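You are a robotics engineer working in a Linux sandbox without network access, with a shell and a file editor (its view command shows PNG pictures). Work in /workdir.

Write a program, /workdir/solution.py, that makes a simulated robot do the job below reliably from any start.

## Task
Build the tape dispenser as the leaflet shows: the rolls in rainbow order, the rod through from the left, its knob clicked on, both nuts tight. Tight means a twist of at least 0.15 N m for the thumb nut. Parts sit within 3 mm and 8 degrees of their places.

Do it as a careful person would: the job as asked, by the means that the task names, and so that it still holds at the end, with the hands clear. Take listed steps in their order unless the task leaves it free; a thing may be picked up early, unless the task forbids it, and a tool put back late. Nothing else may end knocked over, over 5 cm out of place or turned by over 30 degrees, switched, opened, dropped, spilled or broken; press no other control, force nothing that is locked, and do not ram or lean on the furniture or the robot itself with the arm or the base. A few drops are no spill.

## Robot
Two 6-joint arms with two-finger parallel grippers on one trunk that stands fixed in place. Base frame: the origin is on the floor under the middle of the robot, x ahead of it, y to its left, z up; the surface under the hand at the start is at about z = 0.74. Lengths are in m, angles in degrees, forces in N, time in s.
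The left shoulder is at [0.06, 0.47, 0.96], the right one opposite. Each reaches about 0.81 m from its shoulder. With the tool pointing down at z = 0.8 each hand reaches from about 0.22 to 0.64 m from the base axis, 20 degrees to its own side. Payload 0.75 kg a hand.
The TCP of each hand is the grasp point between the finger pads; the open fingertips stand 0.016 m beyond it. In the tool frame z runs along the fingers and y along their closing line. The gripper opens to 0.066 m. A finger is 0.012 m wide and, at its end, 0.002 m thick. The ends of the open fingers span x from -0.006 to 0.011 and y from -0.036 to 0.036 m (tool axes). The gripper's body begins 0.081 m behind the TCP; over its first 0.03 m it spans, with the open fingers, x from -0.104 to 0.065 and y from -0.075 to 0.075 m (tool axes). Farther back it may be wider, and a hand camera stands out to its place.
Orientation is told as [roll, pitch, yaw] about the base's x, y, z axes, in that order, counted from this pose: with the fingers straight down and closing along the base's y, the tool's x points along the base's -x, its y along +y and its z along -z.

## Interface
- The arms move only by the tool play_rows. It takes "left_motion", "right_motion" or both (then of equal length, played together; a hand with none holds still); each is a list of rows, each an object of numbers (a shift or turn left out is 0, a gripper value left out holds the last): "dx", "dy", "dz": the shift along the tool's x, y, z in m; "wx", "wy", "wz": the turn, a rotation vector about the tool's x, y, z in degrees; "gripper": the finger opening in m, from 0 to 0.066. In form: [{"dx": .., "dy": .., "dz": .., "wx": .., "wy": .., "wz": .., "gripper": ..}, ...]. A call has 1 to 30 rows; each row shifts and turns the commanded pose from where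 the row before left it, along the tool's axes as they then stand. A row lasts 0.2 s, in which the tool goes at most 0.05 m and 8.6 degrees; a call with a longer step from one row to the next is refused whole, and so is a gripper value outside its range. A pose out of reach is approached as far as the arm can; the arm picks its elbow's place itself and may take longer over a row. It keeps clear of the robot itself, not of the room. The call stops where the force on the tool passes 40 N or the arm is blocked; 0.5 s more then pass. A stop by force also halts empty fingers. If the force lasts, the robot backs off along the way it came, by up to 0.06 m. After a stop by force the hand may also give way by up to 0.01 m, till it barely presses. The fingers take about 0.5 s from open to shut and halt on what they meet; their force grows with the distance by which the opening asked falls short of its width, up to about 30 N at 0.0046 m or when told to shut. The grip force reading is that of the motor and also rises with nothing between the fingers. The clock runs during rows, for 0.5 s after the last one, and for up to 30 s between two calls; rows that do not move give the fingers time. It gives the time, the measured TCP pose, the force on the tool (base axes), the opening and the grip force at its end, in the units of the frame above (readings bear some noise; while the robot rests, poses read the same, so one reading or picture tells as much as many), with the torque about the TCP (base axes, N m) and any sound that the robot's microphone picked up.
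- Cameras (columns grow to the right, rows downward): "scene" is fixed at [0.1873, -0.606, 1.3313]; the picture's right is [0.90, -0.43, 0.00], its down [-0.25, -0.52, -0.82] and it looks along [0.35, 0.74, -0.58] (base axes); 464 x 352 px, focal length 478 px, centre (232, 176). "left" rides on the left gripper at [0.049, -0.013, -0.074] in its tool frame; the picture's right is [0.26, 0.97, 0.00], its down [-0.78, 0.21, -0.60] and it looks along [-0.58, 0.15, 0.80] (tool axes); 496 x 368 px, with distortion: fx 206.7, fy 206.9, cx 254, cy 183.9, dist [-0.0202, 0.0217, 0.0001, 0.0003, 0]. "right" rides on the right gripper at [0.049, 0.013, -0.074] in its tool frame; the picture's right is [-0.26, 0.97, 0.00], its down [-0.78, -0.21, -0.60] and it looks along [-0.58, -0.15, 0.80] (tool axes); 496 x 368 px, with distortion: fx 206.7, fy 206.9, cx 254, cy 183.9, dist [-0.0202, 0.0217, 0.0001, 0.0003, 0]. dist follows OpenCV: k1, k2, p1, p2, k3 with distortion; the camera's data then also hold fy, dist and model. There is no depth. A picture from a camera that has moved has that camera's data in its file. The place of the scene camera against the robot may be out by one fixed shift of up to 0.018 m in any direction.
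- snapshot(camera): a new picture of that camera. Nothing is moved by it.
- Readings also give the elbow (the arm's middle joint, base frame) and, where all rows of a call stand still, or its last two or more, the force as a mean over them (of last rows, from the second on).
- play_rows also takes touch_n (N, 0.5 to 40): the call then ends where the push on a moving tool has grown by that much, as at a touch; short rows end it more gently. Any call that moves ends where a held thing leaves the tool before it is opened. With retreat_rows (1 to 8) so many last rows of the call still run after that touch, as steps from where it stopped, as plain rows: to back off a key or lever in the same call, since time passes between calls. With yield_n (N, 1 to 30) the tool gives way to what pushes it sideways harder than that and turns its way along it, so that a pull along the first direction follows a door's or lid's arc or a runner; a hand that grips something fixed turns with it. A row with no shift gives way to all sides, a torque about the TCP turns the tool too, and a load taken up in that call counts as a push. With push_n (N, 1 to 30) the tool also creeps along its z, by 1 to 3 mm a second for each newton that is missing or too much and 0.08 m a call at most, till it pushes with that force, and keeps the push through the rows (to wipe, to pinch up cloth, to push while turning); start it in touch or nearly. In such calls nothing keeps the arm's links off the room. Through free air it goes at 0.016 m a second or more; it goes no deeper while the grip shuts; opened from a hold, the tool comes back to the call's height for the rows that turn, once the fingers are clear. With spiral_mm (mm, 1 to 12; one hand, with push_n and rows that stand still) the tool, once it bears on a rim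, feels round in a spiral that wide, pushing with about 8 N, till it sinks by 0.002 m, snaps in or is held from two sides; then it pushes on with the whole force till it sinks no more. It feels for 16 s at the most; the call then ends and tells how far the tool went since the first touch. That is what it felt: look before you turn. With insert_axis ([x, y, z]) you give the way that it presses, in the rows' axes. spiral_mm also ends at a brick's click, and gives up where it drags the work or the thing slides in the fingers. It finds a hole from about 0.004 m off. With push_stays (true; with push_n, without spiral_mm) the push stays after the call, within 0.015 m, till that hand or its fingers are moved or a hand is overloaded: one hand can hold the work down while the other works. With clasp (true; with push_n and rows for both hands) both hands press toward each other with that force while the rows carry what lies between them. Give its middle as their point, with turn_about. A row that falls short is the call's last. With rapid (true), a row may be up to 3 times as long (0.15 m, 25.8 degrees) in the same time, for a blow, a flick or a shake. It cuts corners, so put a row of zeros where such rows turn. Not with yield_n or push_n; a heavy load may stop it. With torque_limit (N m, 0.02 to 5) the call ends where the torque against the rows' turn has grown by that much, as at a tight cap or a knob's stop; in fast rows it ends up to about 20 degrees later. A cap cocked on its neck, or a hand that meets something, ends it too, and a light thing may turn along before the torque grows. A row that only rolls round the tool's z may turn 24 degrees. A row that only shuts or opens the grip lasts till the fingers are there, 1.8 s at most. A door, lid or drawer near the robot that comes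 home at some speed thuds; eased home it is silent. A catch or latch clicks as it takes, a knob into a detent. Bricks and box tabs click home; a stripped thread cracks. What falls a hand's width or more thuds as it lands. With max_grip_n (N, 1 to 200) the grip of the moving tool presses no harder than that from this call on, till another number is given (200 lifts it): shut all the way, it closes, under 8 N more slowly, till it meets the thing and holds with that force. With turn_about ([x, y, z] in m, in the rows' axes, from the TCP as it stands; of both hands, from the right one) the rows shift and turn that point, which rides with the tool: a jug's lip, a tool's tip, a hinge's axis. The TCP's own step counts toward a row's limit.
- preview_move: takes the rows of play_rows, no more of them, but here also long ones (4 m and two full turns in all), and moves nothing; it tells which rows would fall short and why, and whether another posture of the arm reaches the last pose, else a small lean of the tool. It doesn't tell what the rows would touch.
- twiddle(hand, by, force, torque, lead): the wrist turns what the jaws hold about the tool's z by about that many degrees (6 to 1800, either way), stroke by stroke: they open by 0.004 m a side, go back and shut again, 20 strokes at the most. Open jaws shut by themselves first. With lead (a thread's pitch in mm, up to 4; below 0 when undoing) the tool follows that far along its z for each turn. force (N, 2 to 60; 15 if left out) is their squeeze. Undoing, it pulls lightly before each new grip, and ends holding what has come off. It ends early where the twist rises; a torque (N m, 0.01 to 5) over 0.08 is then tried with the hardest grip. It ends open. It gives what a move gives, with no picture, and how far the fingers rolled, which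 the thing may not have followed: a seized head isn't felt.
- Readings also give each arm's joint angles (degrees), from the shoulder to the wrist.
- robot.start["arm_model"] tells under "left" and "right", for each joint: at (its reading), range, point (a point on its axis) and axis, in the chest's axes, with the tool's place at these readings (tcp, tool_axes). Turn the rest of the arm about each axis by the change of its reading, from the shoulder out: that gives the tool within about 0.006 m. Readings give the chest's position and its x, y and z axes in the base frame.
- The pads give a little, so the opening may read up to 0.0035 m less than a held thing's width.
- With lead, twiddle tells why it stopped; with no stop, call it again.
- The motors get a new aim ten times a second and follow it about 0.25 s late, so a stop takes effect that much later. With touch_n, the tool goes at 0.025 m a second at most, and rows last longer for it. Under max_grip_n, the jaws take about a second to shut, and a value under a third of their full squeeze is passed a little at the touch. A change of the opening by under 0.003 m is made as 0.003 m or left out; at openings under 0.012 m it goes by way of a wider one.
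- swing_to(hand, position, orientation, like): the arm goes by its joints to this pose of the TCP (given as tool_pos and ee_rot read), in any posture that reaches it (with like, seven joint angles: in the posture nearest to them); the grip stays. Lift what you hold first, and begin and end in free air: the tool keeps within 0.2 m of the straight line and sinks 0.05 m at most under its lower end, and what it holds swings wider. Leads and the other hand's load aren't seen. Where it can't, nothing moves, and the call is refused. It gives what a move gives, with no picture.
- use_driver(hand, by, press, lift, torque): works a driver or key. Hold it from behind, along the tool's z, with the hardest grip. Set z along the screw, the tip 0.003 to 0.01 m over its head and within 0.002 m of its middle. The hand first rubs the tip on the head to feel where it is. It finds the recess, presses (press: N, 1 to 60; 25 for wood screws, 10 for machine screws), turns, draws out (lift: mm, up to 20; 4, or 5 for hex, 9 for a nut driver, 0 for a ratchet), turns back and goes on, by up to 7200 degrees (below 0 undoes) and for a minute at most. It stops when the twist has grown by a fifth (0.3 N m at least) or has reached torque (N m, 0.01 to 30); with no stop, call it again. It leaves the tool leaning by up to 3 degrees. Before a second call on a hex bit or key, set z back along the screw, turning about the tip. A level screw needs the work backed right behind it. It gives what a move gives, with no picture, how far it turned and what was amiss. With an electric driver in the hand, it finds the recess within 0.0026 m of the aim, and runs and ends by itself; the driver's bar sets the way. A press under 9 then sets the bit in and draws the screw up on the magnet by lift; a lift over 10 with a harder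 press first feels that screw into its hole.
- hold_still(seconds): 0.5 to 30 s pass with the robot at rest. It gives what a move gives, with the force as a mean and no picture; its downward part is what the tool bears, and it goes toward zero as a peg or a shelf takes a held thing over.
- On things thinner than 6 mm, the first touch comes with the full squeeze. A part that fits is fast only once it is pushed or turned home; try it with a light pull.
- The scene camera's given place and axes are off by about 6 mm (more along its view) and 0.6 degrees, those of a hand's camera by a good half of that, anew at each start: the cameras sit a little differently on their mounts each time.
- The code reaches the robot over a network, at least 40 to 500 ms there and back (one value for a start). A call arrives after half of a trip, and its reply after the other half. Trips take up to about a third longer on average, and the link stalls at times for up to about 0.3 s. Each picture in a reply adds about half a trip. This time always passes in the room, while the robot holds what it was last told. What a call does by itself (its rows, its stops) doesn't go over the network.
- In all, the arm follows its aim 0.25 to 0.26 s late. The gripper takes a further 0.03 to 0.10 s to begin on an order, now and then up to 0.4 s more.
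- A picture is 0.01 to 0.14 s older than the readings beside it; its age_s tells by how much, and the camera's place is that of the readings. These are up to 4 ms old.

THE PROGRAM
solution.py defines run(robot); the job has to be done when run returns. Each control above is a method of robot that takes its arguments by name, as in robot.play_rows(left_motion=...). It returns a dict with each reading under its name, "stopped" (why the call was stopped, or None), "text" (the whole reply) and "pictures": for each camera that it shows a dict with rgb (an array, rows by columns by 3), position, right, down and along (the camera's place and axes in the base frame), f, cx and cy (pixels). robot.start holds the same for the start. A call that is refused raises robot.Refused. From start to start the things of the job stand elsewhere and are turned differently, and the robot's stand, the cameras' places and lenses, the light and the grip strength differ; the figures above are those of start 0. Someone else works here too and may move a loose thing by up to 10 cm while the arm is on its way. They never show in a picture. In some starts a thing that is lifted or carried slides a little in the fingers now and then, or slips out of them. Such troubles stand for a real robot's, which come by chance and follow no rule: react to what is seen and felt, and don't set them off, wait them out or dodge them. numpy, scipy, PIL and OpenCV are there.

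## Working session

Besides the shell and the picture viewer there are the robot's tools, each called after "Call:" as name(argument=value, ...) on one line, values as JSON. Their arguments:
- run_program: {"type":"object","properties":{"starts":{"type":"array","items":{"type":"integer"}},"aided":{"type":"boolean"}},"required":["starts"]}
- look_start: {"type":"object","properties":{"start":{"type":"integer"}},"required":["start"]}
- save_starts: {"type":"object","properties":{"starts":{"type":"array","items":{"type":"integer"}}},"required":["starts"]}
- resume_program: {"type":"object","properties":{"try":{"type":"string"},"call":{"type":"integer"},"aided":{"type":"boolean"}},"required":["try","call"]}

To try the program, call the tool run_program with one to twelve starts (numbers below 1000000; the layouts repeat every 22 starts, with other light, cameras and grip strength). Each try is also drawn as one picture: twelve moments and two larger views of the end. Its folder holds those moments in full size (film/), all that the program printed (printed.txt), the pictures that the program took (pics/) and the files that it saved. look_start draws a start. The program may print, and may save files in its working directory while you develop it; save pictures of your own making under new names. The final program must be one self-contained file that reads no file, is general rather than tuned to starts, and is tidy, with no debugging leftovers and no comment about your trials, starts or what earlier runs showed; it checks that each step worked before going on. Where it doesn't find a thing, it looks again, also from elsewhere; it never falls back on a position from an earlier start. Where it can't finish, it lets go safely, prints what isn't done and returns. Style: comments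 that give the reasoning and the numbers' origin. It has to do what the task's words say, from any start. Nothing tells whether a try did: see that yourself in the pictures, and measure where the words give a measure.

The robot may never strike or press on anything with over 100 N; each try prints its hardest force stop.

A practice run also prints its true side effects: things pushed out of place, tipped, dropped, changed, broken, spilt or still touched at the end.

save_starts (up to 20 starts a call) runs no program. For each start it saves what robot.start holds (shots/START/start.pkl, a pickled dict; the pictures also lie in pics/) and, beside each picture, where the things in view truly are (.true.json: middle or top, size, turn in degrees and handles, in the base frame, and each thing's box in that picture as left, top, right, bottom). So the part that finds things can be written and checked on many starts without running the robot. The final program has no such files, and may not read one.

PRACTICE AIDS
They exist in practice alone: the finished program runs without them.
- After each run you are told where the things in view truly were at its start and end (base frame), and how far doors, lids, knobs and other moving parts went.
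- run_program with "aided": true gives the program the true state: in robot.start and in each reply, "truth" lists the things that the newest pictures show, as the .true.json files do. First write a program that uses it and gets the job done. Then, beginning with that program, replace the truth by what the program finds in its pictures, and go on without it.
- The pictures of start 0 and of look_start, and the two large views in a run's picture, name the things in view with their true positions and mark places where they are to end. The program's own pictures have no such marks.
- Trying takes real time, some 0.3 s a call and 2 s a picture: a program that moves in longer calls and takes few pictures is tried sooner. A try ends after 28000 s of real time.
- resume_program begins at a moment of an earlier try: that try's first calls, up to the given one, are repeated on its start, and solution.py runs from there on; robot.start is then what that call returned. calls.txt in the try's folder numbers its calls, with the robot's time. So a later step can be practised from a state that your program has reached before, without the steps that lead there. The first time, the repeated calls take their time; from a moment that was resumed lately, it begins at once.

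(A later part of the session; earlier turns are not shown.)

View /workdir/tmp/a.png

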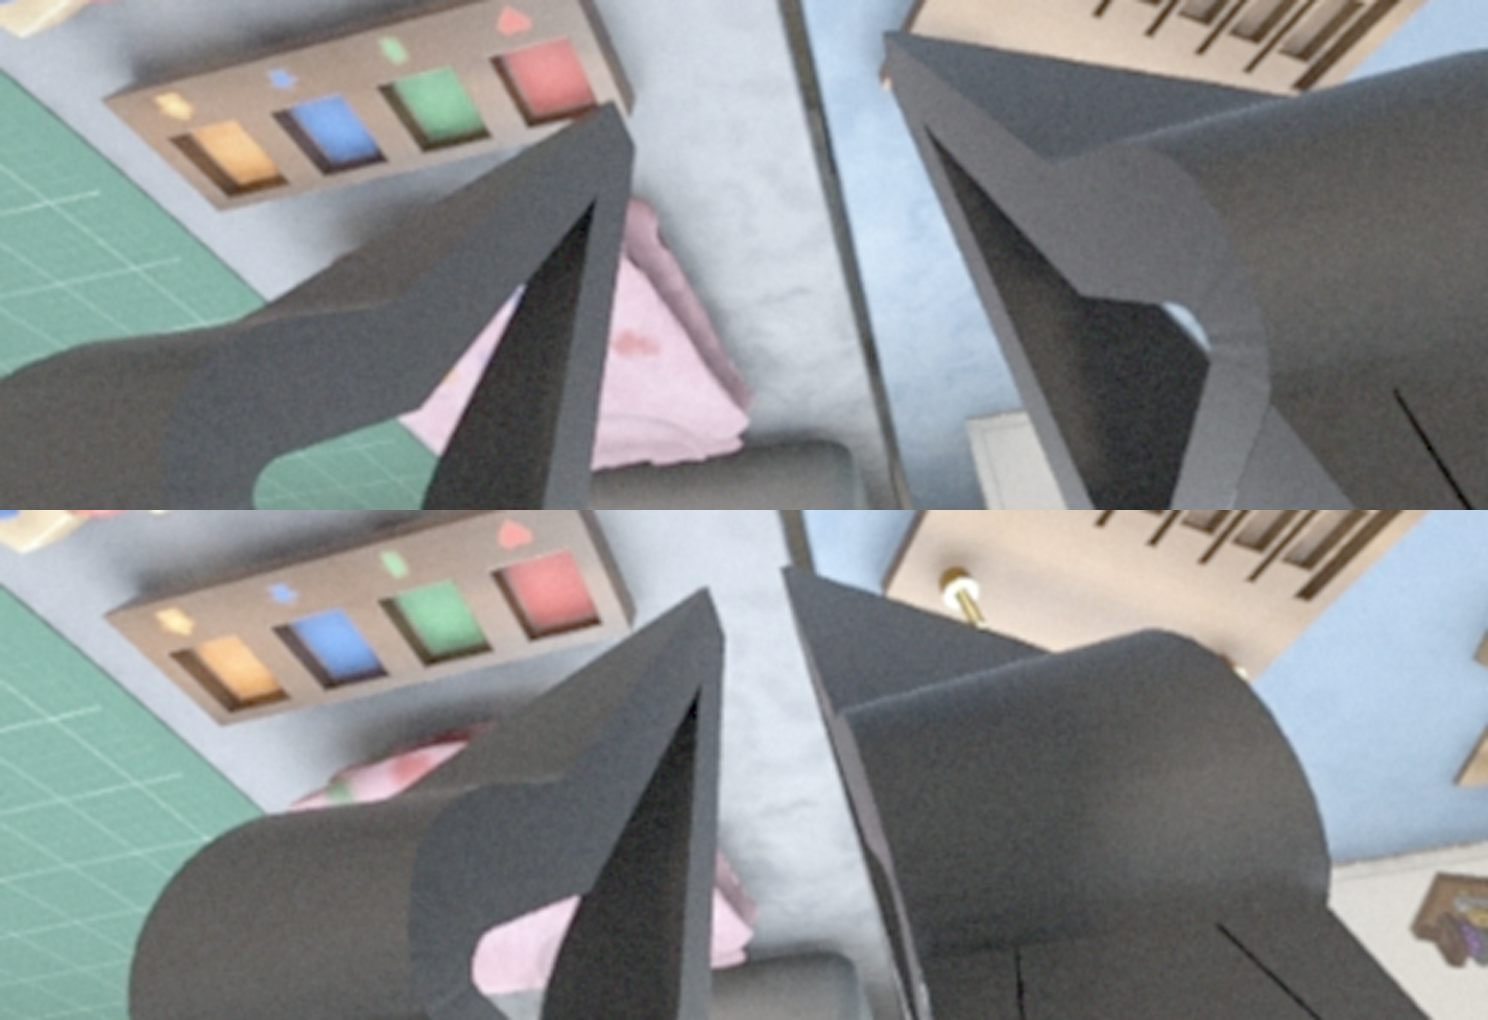

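View /workdir/tmp/a.png

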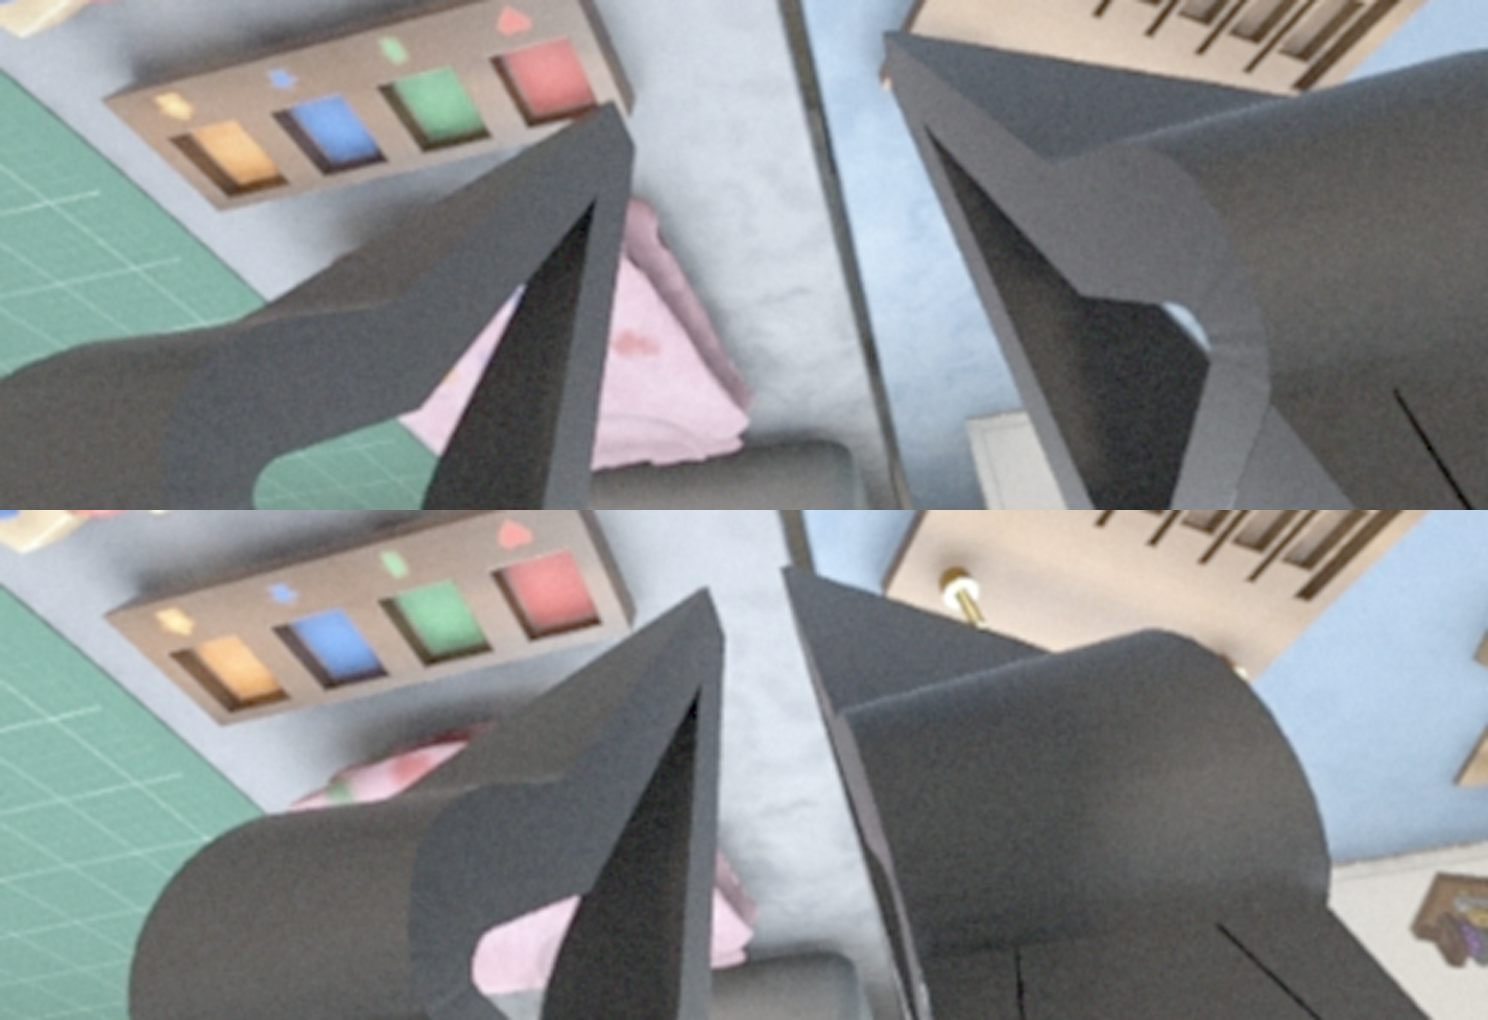

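```bash
cd /workdir && wc -l src/* dev/* && cat src/00_head.py src/10_shapes.py
```

```text
    104 src/00_head.py
    211 src/10_shapes.py
     81 src/20_arm.py
    329 src/30_vision.py
      0 dev/__pycache__
     30 dev/armfit.py
     38 dev/armfit2.py
     67 dev/basefit.py
     43 dev/bot.py
     39 dev/kin.py
     42 dev/lib.py
     26 dev/vis0.py
   1010 totalwc: dev/__pycache__: Is a directory
```

```bash
cd /workdir && cat src/20_arm.py src/30_vision.py
```

```text
# ---------------------------------------------------------------------------- kinematics

# Link lengths and the upper arm's crank, as robot.start["arm_model"] gives them.
UPPER_ARM, CRANK, LOWER_ARM, HAND = 0.30585, 11.227, 0.3, 0.1998
TOOL_DOWN = np.diag([-1.0, 1.0, -1.0, 1.0])


class Arm:
    """One arm: its kinematics, its latest readings, and how the real arm differs from them.

    The readings are off by a fixed amount in each joint (offsets) and in the arm's footing (root),
    and the camera sits a little off its mount. All three are estimated from the pictures.
    "Read" poses are in the robot's own terms; all others are where things really are.
    """

    def __init__(self, name, start):
        model = start["arm_model"][name]
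        self.name = name
        self.side = -1 if name == "left" else 1
        self.shoulder = np.add(model["point"][1], start["chest position"])
        self.palm = palm_shape(self.side)
        self.offsets, self.root = np.zeros(6), EYE
        self.update(start)
        self.read_mount = inv(self.read_pose) @ camera_pose(start["pictures"][name])
        self.mount = self.read_mount
        self.command = self.read_pose

    def update(self, reply):
        self.read_pose = shift(reply[self.name + "_tool_pos"])
        turned = Rotation.from_euler("xyz", reply[self.name + "_ee_rot"], degrees=True)
        self.read_pose[:3, :3] = turned.as_matrix() @ TOOL_DOWN[:3, :3]
        self.joints = self.inverse(self.read_pose)
        self.width = reply[self.name + "_width"]
        self.force = np.array(reply[self.name + "_force"])

    def links(self, joints):
        """Read poses of the wrist's centre (z along the forearm) and of the tool."""
        q = np.moveaxis(joints, -1, 0)
        wrist = (shift(self.shoulder) @ turn(Z, self.side * q[0]) @ turn(Y, q[1] + CRANK) @ shift(UPPER_ARM * Z)
                 @ turn(Y, q[2] - CRANK) @ shift(LOWER_ARM * Z) @ turn(Z, self.side * q[3]))
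        return wrist, wrist @ turn(Y, q[4]) @ turn(Z, self.side * q[5]) @ shift(HAND * Z)

    def forward(self, joints):
        return self.links(joints)[1]

    def inverse(self, read_pose):
        """Joints with the elbow up and the wrist bent forward. Out of reach, the arm is straight."""
        wrist = read_pose[..., :3, 3] - HAND * read_pose[..., :3, 2] - self.shoulder
        swing = np.degrees(np.arctan2(wrist[..., 1], wrist[..., 0]))
        cosine = (dot(wrist, wrist) - UPPER_ARM ** 2 - LOWER_ARM ** 2) / (2 * UPPER_ARM * LOWER_ARM)
        bend = np.arccos(np.clip(cosine, -1, 1))
        lean = (np.arctan2(norm(wrist[..., :2]), wrist[..., 2])
                - np.arctan2(LOWER_ARM * np.sin(bend), UPPER_ARM + LOWER_ARM * np.cos(bend)))
        rest = turn(Y, -np.degrees(lean + bend)) @ turn(Z, -swing) @ read_pose
        return np.stack([self.side * swing, np.degrees(lean) - CRANK, np.degrees(bend) + CRANK,
                         self.side * np.degrees(np.arctan2(rest[..., 1, 2], rest[..., 0, 2])),
                         np.degrees(np.arccos(np.clip(rest[..., 2, 2], -1, 1))),
                         self.side * np.degrees(np.arctan2(rest[..., 2, 1], -rest[..., 2, 0]))], -1)

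    def pose_at(self, joints):
        return self.root @ self.forward(joints + self.offsets)

    def joints_for(self, pose):
        return self.inverse(inv(self.root) @ pose) - self.offsets

    @property
    def pose(self):
        return self.pose_at(self.joints)

    def solids(self, joints, width):
        """(shape, pose) of the fingers, the hand's body and the forearm."""
        wrist, tool = (self.root @ link for link in self.links(joints + self.offsets))
        fingers = [(FINGERS[side], tool @ shift(side * width / 2 * Y)) for side in (-1, 1)]
        return fingers + [(self.palm, tool), (FOREARM, wrist)]


def camera_pose(picture):
    pose = shift(picture["position"])
    axes = np.array([picture["right"], picture["down"], picture["along"]]).T
    pose[:3, :3] = Rotation.from_matrix(axes).as_matrix()
    return pose
# ---------------------------------------------------------------------------- pictures

EDGE_BINS = 8  # directions told apart when edges are looked up


class Picture:
    """A picture, with the arms' readings at its time."""

    def __init__(self, data, arm, arms):
        self.rgb, self.arm = data["rgb"], arm
        self.given = camera_pose(data)
        self.focal = np.array([data["f"], data.get("fy", data["f"])])
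        self.centre = np.array([data["cx"], data["cy"]]) - 0.5
        self.lens = np.array(data.get("dist", np.zeros(5)), float)
        self.size = np.array(self.rgb.shape[1::-1])
        self.joints = {each: each.joints for each in arms}
        self.widths = {each: each.width for each in arms}
        if arm:
            self.joints[arm] = arm.inverse(self.given @ inv(arm.read_mount))
        self.jitter = EYE
        self.pose = self.given
        self._edge_distance = None

    def pixels(self, local):
        """Pixels of points given in the camera's own axes; what lies behind it lands far outside."""
        flat = local[..., :2] / np.maximum(local[..., 2:], 1e-6)
        x, y = flat[..., 0], flat[..., 1]
        r2 = np.minimum(x * x + y * y, 4.0)
        k1, k2, p1, p2, k3 = self.lens
        gain = 1 + r2 * (k1 + r2 * (k2 + r2 * k3)) + 2 * np.clip(p1 * y + p2 * x, -0.1, 0.1)
        return np.stack([x * gain + p2 * r2, y * gain + p1 * r2], -1) * self.focal + self.centre

    def project(self, points):
        return self.pixels((points - self.pose[:3, 3]) @ self.pose[:3, :3])

    def rays(self, pixels):
        """Unit sight lines in the camera's own axes."""
        scaled = ((np.asarray(pixels, float) - self.centre) / self.focal).reshape(-1, 1, 2)
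        flat = cv2.undistortPoints(scaled, np.eye(3), self.lens)[:, 0]
        return unit(np.c_[flat, np.ones(len(flat))])

    def inside(self, pixels, margin=3):
        return ((pixels > margin) & (pixels < self.size - 1 - margin)).all(-1)

    def cover(self, solids, grow):
        """Mask of what the given (shape, pose) pairs cover, grown by some pixels."""
        mask = np.zeros(self.rgb.shape[:2], np.uint8)
        for shape, pose in solids:
            for hull in shape.hulls:
                local = carry(inv(self.pose) @ pose, hull.points)
                local = local[local[:, 2] > 0.004]
                if len(local) > 2:
                    outline = cv2.convexHull(np.clip(self.pixels(local), -4000, 4000).round().astype(np.int32))
                    cv2.fillConvexPoly(mask, outline, 1)
        return cv2.dilate(mask, np.ones((2 * grow + 1,) * 2, np.uint8)) > 0

    def robot_solids(self):
        """What of the robot can stand in this picture; a hand's camera sees only its fingers."""
        return [solid for arm, joints in self.joints.items()
                for solid in arm.solids(joints, self.widths[arm])[:2 if arm is self.arm else 4]]

    def features(self):
        """Brightness and two colour differences, scaled so that a faint edge is about 1 a pixel.

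        Colour counts more than brightness, as shadows and highlights hardly change it.
        """
        rgb = self.rgb.astype(np.float32)
        red, green, blue = cv2.split(rgb / (rgb.mean(2, keepdims=True) + 25))
        bright = rgb.mean(2) / (np.percentile(rgb[::8, ::8], 75) + 20)
        colours = cv2.GaussianBlur(cv2.merge([red - blue, 1.3 * green - 0.65 * (red + blue)]), (0, 0), 0.6)
        return np.dstack([bright, colours]).astype(np.float32) * 28

    def edge_distance(self):
        """For each edge direction, every pixel's distance (in quarter pixels) to such an edge.

        Pixels where the robot stands, and the border, hold 255: nothing is known there.
        """
        if self._edge_distance is None:
            smooth = cv2.GaussianBlur(self.features(), (0, 0), 0.6)
            dx, dy = (cv2.Scharr(smooth, cv2.CV_32F, *order) / 32 for order in ((1, 0), (0, 1)))
            along, across = dot(dx, dx) - dot(dy, dy), 2 * dot(dx, dy)
            strength, angle = np.hypot(along, across) ** 0.5, np.arctan2(across, along) / 2
            edges = cv2.Canny(*((100 * strength * part(angle)).astype(np.int16) for part in (np.cos, np.sin)),
                              60, 110, L2gradient=True) > 0
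            unknown = self.cover(self.robot_solids(), 3)
            unknown[[0, -1]] = unknown[:, [0, -1]] = True
            maps = []
            for k in range(EDGE_BINS):
                like = edges & ~unknown & (np.cos(2 * (angle - k * np.pi / EDGE_BINS)) > 0.72)
                distance = cv2.distanceTransform((~like).astype(np.uint8), cv2.DIST_L2, 3)
                maps.append(np.where(unknown, 255, np.minimum(distance, 63) * 4).astype(np.uint8))
            self._edge_distance = np.array(maps)
        return self._edge_distance


def sample(image, pixels):
    """Values of an image at a two-dimensional array of pixels."""
    return cv2.remap(image, pixels.astype(np.float32), None, cv2.INTER_LINEAR, borderMode=cv2.BORDER_REPLICATE)


def edges_across(features, pixels, normals, dark, reach):
    """Offsets (in pixels, along each normal) and strengths of the three clearest edges within reach."""
    steps = np.arange(-reach - 1.5, reach + 1.6, 0.5)
    line = pixels[:, None] + steps[:, None] * normals[:, None]
    sideways = (normals[:, ::-1] * (1, -1))[:, None]
    profile = sum(sample(features, line + k * sideways) for k in (-1.2, 0, 1.2)) / 3
    slope = (profile[:, 3:] - profile[:, :-3]) / 1.5
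    strength = np.where(dark[:, None] & (slope[..., 0] < 0), 0, norm(slope))
    before, here, after = strength[:, :-2], strength[:, 1:-1], strength[:, 2:]
    peak = np.where((here > before) & (here >= after) & (here > 0.6), here, 0)
    offset = steps[2:-3] + 0.25 + 0.25 * (before - after) / np.minimum(before - 2 * here + after, -1e-6)
    best = np.argsort(-peak, 1)[:, :3]
    peak, offset = np.take_along_axis(peak, best, 1), np.take_along_axis(offset, best, 1)
    return np.where(peak > 0.2 * peak[:, :1], offset, 99.0), peak


class Thing:
    """A rigid thing. Its pose is kept relative to what carries it: a thing, an arm, or the room."""

    def __init__(self, kind, pose, parent=None, colour=None):
        self.kind, self.colour = kind, colour
        self.name = f"{colour} {kind}" if colour else kind
        self.shape = SHAPES[kind]
        self.local, self.parent = pose, parent
        self.columns = None

    def pose_in(self, picture=None):
        if isinstance(self.parent, Arm):
            return self.parent.pose_at(picture.joints[self.parent] if picture else self.parent.joints) @ self.local
        return self.parent.pose_in(picture) @ self.local if self.parent else self.local

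    pose = property(pose_in)


class World:
    """The arms' errors and the poses of all things, as one Gaussian estimate that pictures refine."""

    SCENE = slice(36, 42)  # after 18 numbers for each arm: joint offsets, camera mount, footing

    def __init__(self, start):
        self.arms = [Arm(name, start) for name in ("left", "right")]
        self.things = []
        self.scene_error = EYE
        self.random = np.random.default_rng(0)
        # The sizes of these errors follow the robot's description.
        arm = np.r_[np.array([0.6, 0.6, 0.6, 2, 2, 3]) * DEG, spread(3, 0.35), spread(4, 0.3)]
        self.covariance = np.diag(np.r_[arm, arm, spread(15, 0.7)] ** 2)

    def add(self, thing, doubt):
        thing.columns = slice(len(self.covariance), len(self.covariance) + 6)
        self.covariance = block_diag(self.covariance, np.diag(doubt ** 2))
        self.things.append(thing)
        return thing

    def set(self, thing, pose, doubt, parent=None):
        """Forget where a thing was."""
        thing.local, thing.parent = (inv(parent.pose) @ pose if parent else pose), parent
        self.covariance[thing.columns] = self.covariance[:, thing.columns] = 0
        self.loosen(thing, doubt)

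    def loosen(self, thing, doubt):
        self.covariance[thing.columns, thing.columns] += np.diag(doubt ** 2)

    def picture(self, name, data):
        return self.aim(Picture(data, next((arm for arm in self.arms if arm.name == name), None), self.arms))

    def aim(self, picture):
        arm = picture.arm
        pose = arm.pose_at(picture.joints[arm]) @ arm.mount if arm else picture.given @ self.scene_error
        picture.pose = pose @ picture.jitter
        return picture

    def step(self, change, pictures):
        """Apply a small change of all numbers; each picture's own jitter follows the lasting ones."""
        for arm, part in zip(self.arms, change[:36].reshape(2, 3, 6)):
            arm.offsets = arm.offsets + part[0] / DEG
            arm.mount = arm.mount @ screw(part[1])
            arm.root = arm.root @ shift(arm.shoulder) @ screw(part[2]) @ shift(-arm.shoulder)
        self.scene_error = self.scene_error @ screw(change[self.SCENE])
        for thing in self.things:
            thing.local = thing.local @ screw(change[thing.columns])
        for picture, part in zip(pictures, change[len(self.covariance):].reshape(-1, 6)):
            picture.jitter = picture.jitter @ screw(part)
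        for picture in pictures:
            self.aim(picture)

    def tool_rates(self, arm, joints, size):
        """How a hand moves in the room with each number of the estimate."""
        rates, first = np.zeros((6, size)), 18 * self.arms.index(arm)
        moved = arm.pose_at(joints + 0.01 * np.eye(6)) @ inv(arm.pose_at(joints))
        rates[:, first:first + 6] = np.c_[moved[:, :3, 3], moved[:, (2, 0, 1), (1, 2, 0)]].T / (0.01 * DEG)
        rates[:, first + 12:first + 18] = adjoint(arm.root @ shift(arm.shoulder))
        return rates

    def camera_rates(self, picture, size):
        if picture.arm:
            rates = self.tool_rates(picture.arm, picture.joints[picture.arm], size)
            first = 18 * self.arms.index(picture.arm) + 6
        else:
            rates, first = np.zeros((6, size)), self.SCENE.start
        rates[:, first:first + 6] = adjoint(picture.pose)
        return rates

    def thing_rates(self, thing, picture, size):
        if thing is None:
            return np.zeros((6, size))
        if isinstance(thing, Arm):
            return self.tool_rates(thing, picture.joints[thing], size)
        rates = self.thing_rates(thing.parent, picture, size)
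        rates[:, thing.columns] = adjoint(thing.pose_in(picture))
        return rates

    def tie(self, pictures):
        """Find the arms' and cameras' errors roughly, from any spots that two pictures share.

        The two sight lines to one spot have to meet. This needs no knowledge of the things, and
        brings all pictures close enough together for edges to be matched.
        """
        sift, spots = cv2.SIFT_create(500, contrastThreshold=0.02), []
        for picture in pictures:
            clear = ~picture.cover(picture.robot_solids(), 8)
            keys, looks = sift.detectAndCompute(cv2.cvtColor(picture.rgb, cv2.COLOR_RGB2GRAY), clear.astype(np.uint8))
            spots.append((picture.rays([key.pt for key in keys]), np.sqrt(looks)) if len(keys) > 5 else None)
        which, rays = [], []
        for i, j in itertools.combinations([k for k, found in enumerate(spots) if found], 2):
            for best, second in cv2.BFMatcher().knnMatch(spots[i][1], spots[j][1], 2):
                if best.distance < 0.72 * second.distance:
                    which.append((i, j))
                    rays.append((spots[i][0][best.queryIdx], spots[j][0][best.trainIdx]))
        which, rays = np.array(which), np.array(rays)
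        size = len(self.covariance)
        prior, total = inv(self.covariance), np.zeros(size)
        for tolerance in np.geomspace(0.06, 0.003, 14):  # radians; 0.005 is a pixel
            poses = np.array([picture.pose for picture in pictures])[which]
            eyes, sights = poses[..., :3, 3], dot(poses[..., :3, :3], rays[:, :, None])
            normal, apart = np.cross(sights[:, 0], sights[:, 1]), eyes[:, 1] - eyes[:, 0]
            depths = dot(np.cross(apart[:, None], sights[:, ::-1]), normal[:, None]) / (dot(normal, normal)[:, None] + 1e-12)
            spot = (eyes + depths[..., None] * sights).mean(1)
            across = unit(normal) / norm(depths)[:, None]
            miss = dot(apart, across)
            weight = ((depths.min(1) > 0.06) & (depths.max(1) < 2) & (spot[:, 2] > TABLE - 0.01 - 2 * tolerance)
                      & (norm(normal) > 0.1)) / (1 + (miss / tolerance) ** 2) ** 2 / max(tolerance, 0.008) ** 2
            rates = np.array([self.camera_rates(picture, size) for picture in pictures])
            lever = np.c_[across, np.cross(spot, across)]
            slope = np.einsum("ni,nij->nj", lever, rates[which[:, 1]] - rates[which[:, 0]])
            change = -np.linalg.solve(prior + (slope.T * weight) @ slope, prior @ total + slope.T @ (weight * miss))
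            total += change
            self.step(change, pictures)
        trace("tie", len(miss), (np.abs(miss[weight > 0]) < 0.005).sum())

    def visible(self, picture, things):
        """For each thing: the rows of its edge samples that the picture should show, with places and tangents."""
        eye, found = picture.pose[:3, 3], []
        for thing in things:
            pose = thing.pose_in(picture)
            places, tangents, seen = thing.shape.facing((inv(pose) @ picture.pose)[:3, 3])
            places, tangents = carry(pose, places), tangents @ pose[:3, :3].T
            seen &= picture.inside(picture.project(places)) & (np.abs(dot(tangents, unit(places - eye))) < 0.95)
            found.append((np.flatnonzero(seen), places[seen], tangents[seen]))
        places = np.vstack([each[1] for each in found])
        sights, hidden = unit(places - eye), np.zeros(len(places), bool)
        # Things are shrunk so that they do not hide their own edges; the robot's rough outline is grown.
        solids = [(thing.shape, thing.pose_in(picture), -0.8 * MM) for thing in self.things]
        for shape, pose, grow in solids + [(*solid, 1.0 * MM) for solid in picture.robot_solids()]:
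            back = inv(pose)
            for hull in shape.hulls:
                towards = pose[:3, :3] @ hull.centre + pose[:3, 3] - eye
                near = np.flatnonzero(~hidden & (towards @ towards - (sights @ towards) ** 2 < hull.radius ** 2))
                if len(near):
                    hidden[near] = hull.blocks((back @ picture.pose)[:3, 3], carry(back, places[near]), grow)
        parts = np.split(~hidden, np.cumsum([len(each[0]) for each in found])[:-1])
        return [tuple(column[keep] for column in each) for each, keep in zip(found, parts)]

    def match(self, picture, things, reach):
        """For each thing in view: its edge samples (own axes), their pixels and normals, and edges near them."""
        features, out = picture.features(), []
        for thing, (rows, places, tangents) in zip(things, self.visible(picture, things)):
            if len(rows) >= 4:
                pixels = picture.project(places)
                along = unit(picture.project(places + 0.1 * MM * tangents) - pixels)
                normals = along[:, ::-1] * (-1, 1)
                offsets, strengths = edges_across(features, pixels, normals, thing.shape.edges[rows, 13] > 0, reach)
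                out.append((thing, carry(inv(thing.pose_in(picture)), places), pixels, normals, offsets, strengths))
        return out

    def adjust(self, pictures, things, reach=5.0):
        """Pull the estimate onto the things' edges in the pictures, which lie within reach (pixels).

        Returns for each thing the share of its visible edge samples that found an edge, and their number.
        """
        lasting = len(self.covariance)
        size = lasting + 6 * len(pictures)
        # Readings are steady to 0.1 mm, and the arm gives a little as friction loads it.
        prior = block_diag(inv(self.covariance), np.diag(np.tile(spread(0.15, 0.05), len(pictures)) ** -2.0))
        total, support = np.zeros(size), {}
        for picture in pictures:
            picture.jitter = EYE
            self.aim(picture)
        for window, tolerances in ((reach, np.geomspace(reach * 0.7, 1.2, 4)), (2.5, (1.2, 0.9, 0.8))):
            matches = []
            for k, picture in enumerate(pictures):
                camera = self.camera_rates(picture, size)
                camera[:, lasting + 6 * k:lasting + 6 * k + 6] = adjoint(picture.pose)
                matches += [(picture, self.thing_rates(found[0], picture, size) - camera, *found)
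                            for found in self.match(picture, things, window)]
            for tolerance in tolerances:
                information, pull = prior.copy(), prior @ total
                support = {thing: np.zeros(2) for thing in things}
                for picture, rates, thing, local, pixels, normals, offsets, strengths in matches:
                    places = carry(thing.pose_in(picture), local)
                    moved = dot(picture.project(places + 0.01 * MM * np.eye(4, 3)[:, None]) - pixels, normals)
                    gradient = (moved[:3] - moved[3]).T / (0.01 * MM)
                    misses = moved[3][:, None] - offsets
                    weights = strengths / (strengths + 1.5) / (1 + (misses / tolerance) ** 2) ** 2
                    miss = np.take_along_axis(misses, weights.argmax(1)[:, None], 1)[:, 0]
                    # Neighbouring samples err alike, so each counts as if it were off by 1.3 pixels.
                    weight = weights.max(1) / max(1.3, tolerance) ** 2
                    lever = np.c_[gradient, np.cross(places, gradient)]
                    used = np.flatnonzero(rates.any(0))
                    slope = lever @ rates[:, used]
                    information[np.ix_(used, used)] += (slope.T * weight) @ slope
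                    pull[used] += slope.T @ (weight * miss)
                    support[thing] += (np.abs(miss) < 1).sum(), len(miss)
                change = -np.linalg.solve(information, pull)
                total += change
                self.step(change, pictures)
        covariance = inv(information)[:lasting, :lasting]
        self.covariance = (covariance + covariance.T) / 2
        return {thing: (hits / max(count, 1), int(count)) for thing, (hits, count) in support.items()}
```

```bash
cd /workdir && cat dev/lib.py dev/bot.py tmp/a.py; cat solution.py; ls runs; ls start0/pics
```

```text
"""Loads src/*.py into one namespace for offline work."""
import os
os.environ['OPENBLAS_NUM_THREADS']='1'
import glob,pickle,time,sys
def trace(*a): print(*a)
for _f in sorted(glob.glob('/workdir/src/*.py')): exec(compile(open(_f).read(),_f,'exec'))
np.set_printoptions(suppress=True,linewidth=200,precision=2,floatmode='fixed',sign=' ')
def load(run):
    s=int(run.split('start')[1]); start=pickle.load(open(f'/workdir/shots/{s}/start.pkl','rb'))
    W=World(start); P=[]
    for n,d in start['pictures'].items(): p=W.picture(n,d); p.i=0; P.append(p)
    for i,l in enumerate(pickle.load(open(f'/workdir/runs/{run}/log.pkl','rb'))):
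        if l['name']=='snapshot':
            for a in W.arms: a.update(l['last'])
            for n,d in l['r']['pictures'].items(): p=W.picture(n,d); p.i=i+1; P.append(p)
    return W,P
KIND={'dispenser base':'base','plate holder':'plate rack','tape holder':'roll rack','rod rest':'rest','spotted tape roll':'roll','divider':'divider','end plate':'end plate','dispenser rod':'rod','rod knob':'knob','tear bar':'bar','thumb nut':'nut'}
def draw(W,p,things=None,s=3,box=None,robot=False,gam=0.75):
    W.aim(p); things=W.things if things is None else things
    im=((p.rgb[:,:,::-1]/255)**gam*255).astype('u1')
    x0,y0,x1,y1=box or (0,0,496,368)
    im=cv2.warpAffine(im,np.array([[s,0,-s*x0+(s-1)/2],[0,s,-s*y0+(s-1)/2]],float),(int((x1-x0)*s),int((y1-y0)*s)),flags=cv2.INTER_CUBIC)
    def pts(P,c,r=1):
        for u in (p.project(P)-(x0,y0))*s+(s-1)/2:
            if abs(u).max()<4000: cv2.circle(im,tuple(np.round(u*16).astype(int)),int(r*16),c,-1,cv2.LINE_AA,4)
    if things:
        for r,P,t in W.visible(p,things): pts(P,(0,0,255),1 if s>1.6 else .5)
    if robot:
        for sh,pose in p.robot_solids():
            for h in sh.hulls: pts(carry(pose,h.points),(0,255,0),1.5)
    cv2.putText(im,str(getattr(p,'i','')),(5,20),0,0.7,(0,255,255),2)
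    return im
def around(W,p,c,half,s,things=None,**k):
    W.aim(p); u=np.round(p.project(np.array(c))).astype(int); return draw(W,p,things,s,(u[0]-half,u[1]-half,u[0]+half,u[1]+half),**k)
def montage(ims,n,f):
    ims=list(ims)
    while len(ims)%n: ims.append(ims[0]*0)
    cv2.imwrite(f,np.vstack([np.hstack(ims[i:i+n]) for i in range(0,len(ims),n)]))
def tw(M): return twist_of(M)/spread(1,1)
def calib(W):
    for a in W.arms: print(a.name,a.offsets,'mount',tw(a.mount@inv(a.read_mount)),'root',tw(shift(-a.shoulder)@a.root@shift(a.shoulder)))
    print('scene',tw(W.scene_error))
import numpy as np, pickle, time
from kin import *
class Bot:
    def __init__(s,robot):
        s.robot=robot; s.r=robot.start; s.log=[]; s.cmd={h:s.pose(h) for h in SG}; s.truth=robot.start.get('truth',[])
    def pose(s,h): return T(rpy(s.r[h+'_ee_rot']),s.r[h+'_tool_pos'])
    def call(s,name,**k):
        t=time.time(); r=getattr(s.robot,name)(**k)
        if 'left_tool_pos' in r: s.r=r
        if 'truth' in r: s.truth=r['truth']
        s.log.append(dict(name=name,k=k,r=r,last=s.r,cmd={h:s.cmd[h].copy() for h in SG},dt=time.time()-t))
        extra={a:b for a,b in r.items() if not any(a.endswith(e) for e in ('tool_pos','ee_rot','force','torque','width','angles','elbow','position','axes','text','truth','pictures','time_s','z of','taken')) and b is not None}
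        if extra: print('   ',name,extra)
        return r
    def rows(s,h,M,v=0.03,wv=7):
        C=s.cmd[h]; Ra=C[:3,:3]; dp=M[:3,3]-C[:3,3]
        w=Rot.from_matrix(Ra.T@M[:3,:3]).as_rotvec(degrees=True)
        n=int(max(np.linalg.norm(dp)/v,np.linalg.norm(w)/wv))+1
        out=[]
        for i in range(n):
            d=Ra.T@dp/n
            out.append(dict(dx=d[0],dy=d[1],dz=d[2],wx=w[0]/n,wy=w[1]/n,wz=w[2]/n))
            Ra=Ra@Rot.from_rotvec(w/n,degrees=True).as_matrix()
        return out
    def go(s,h,M,grip=None,v=0.03,still=0,quiet=False,**k):
        rows=s.rows(h,M,v)+[{} for _ in range(still)]
        if grip is not None: rows[0]['gripper']=grip
        s.cmd[h]=M.copy()
        for i in range(0,len(rows),30): r=s.call('play_rows',**{h+'_motion':rows[i:i+30]},**k)
        if not quiet: s.show(h)
        return r
    def show(s,h):
        P=s.pose(h); M=s.cmd[h]
        print(len(s.log),h[0],s.r['time_s'],'cmd',np.round(M[:3,3]*1e3,1),'err',np.round((P[:3,3]-M[:3,3])*1e3,1),np.round(Rot.from_matrix(P[:3,:3]@M[:3,:3].T).as_rotvec(degrees=True),1),'F',s.r[h+'_force'],'w',s.r[h+'_width'],s.r[h+'_grip_force'])
    def grip(s,h,w,**k):
        r=s.call('play_rows',**{h+'_motion':[{'gripper':w}]},**k); s.show(h); return r
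    def snap(s,c): return s.call('snapshot',camera=c)['pictures'][c]
    def save(s): pickle.dump(s.log,open('log.pkl','wb'))
def look_at(h,p,r,d):
    R=rpy(r); s=SG[h]
    cam=np.array([0.049,0.013*s,-0.074]); al=np.array([-0.58,-0.15*s,0.8]); dn=np.array([-0.78,-0.21*s,-0.6])
    v=al-0.33*dn; v/=np.linalg.norm(v)
    return T(R,np.array(p)-R@(cam+v*d))
import sys; sys.path.insert(0,'/workdir/dev')
from lib import *
W,P=load('005_start0')
t=time.time(); W.tie(P[:46]); print(time.time()-t); calib(W)
TT=pickle.load(open('runs/005_start0/things.pkl','rb'))+pickle.load(open('runs/003_start0/log.pkl','rb'))[-1][2]['truth'][10:15]
for t in TT:
    k=KIND.get(t['name'])
    if not k: continue
    c=np.array(t['centre']); yaw=t['yaw']
    if k in('base','plate rack','roll rack','rest'): c[2]=TABLE; d=spread((1,1,.02),(.01,.01,1))
    else: d=spread(1,1)
    if k in('divider','end plate'): c[2]=TABLE+AXIS_Z*MM
    if k=='rod': yaw+=90
    W.add(Thing(k,shift(c)@turn(Z,yaw)),d)
t=time.time(); C=W.covariance.copy(); W.adjust(P[:46],[t for t in W.things if t.kind in('base','plate rack','roll rack')],8); W.covariance=C; r=W.adjust(P[:46],W.things); print(time.time()-t); calib(W)
print({k.name:(round(v[0],2),v[1]) for k,v in r.items()})
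I={p.i:p for p in P}
montage([draw(W,I[i],s=2,robot=True) for i in (121,104,54,72)],2,'tmp/a.png')
pickle.dump((W,P),open('tmp/w0.pkl','wb'))
import sys; sys.path.insert(0,'/workdir/dev')
from bot import *
def run(robot):
    b=Bot(robot); sys.stdout=open('out.txt','w')
    try: main(b)
    finally: b.save(); sys.stdout.flush()
def jrows(b,h,Q):
    out=[]
    for q in Q:
        M=fk(h,q); D=np.linalg.inv(b.cmd[h])@M; w=Rot.from_matrix(D[:3,:3]).as_rotvec(degrees=True)
        out.append(dict(dx=D[0,3],dy=D[1,3],dz=D[2,3],wx=w[0],wy=w[1],wz=w[2])); b.cmd[h]=M
    return out
def main(b):
    rng=np.random.default_rng(1)
    q={h:ik(h,b.cmd[h]) for h in SG}
    def go(Q,n,hold=0):
        k={h+'_motion':jrows(b,h,[q[h]+(Q[h]-q[h])*min(1,(i+1)/n) for i in range(n+hold)]) for h in SG}
        r=b.call('play_rows',**k); q.update(Q)
        if r['stopped']:
            for h in SG:
                if h in r['stopped']: b.cmd[h]=b.pose(h); q[h]=ik(h,b.cmd[h])
    d=np.array([.2,1,.6,.2,.25,.2])
    for rad,tilt,z in ((0.42,0,0.9),(0.55,0,0.9),(0.66,35,0.88),(0.69,35,0.88)):
        Q={}
        for h in SG:
            az=SG[h]*35; p=shoulder(h)+rz(az)@[rad,0,0]; p[2]=z
            Q[h]=ik(h,T(rz(az)@ry(-tilt)@R0,p))
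        go(Q,12,1)
        for i in range(22):
            go({h:Q[h]+d*rng.uniform(-2.2,2.2,6) for h in SG},(1,3)[i%2],(1,1,0,0)[i%4])
003_start0
004_start0
004_start7
005_start0
005_start11
005_start21
005_start8
006_start0
006_start10
006_start7
000_left.json
000_left.png
000_right.json
000_right.png
000_scene.json
000_scene.png
```

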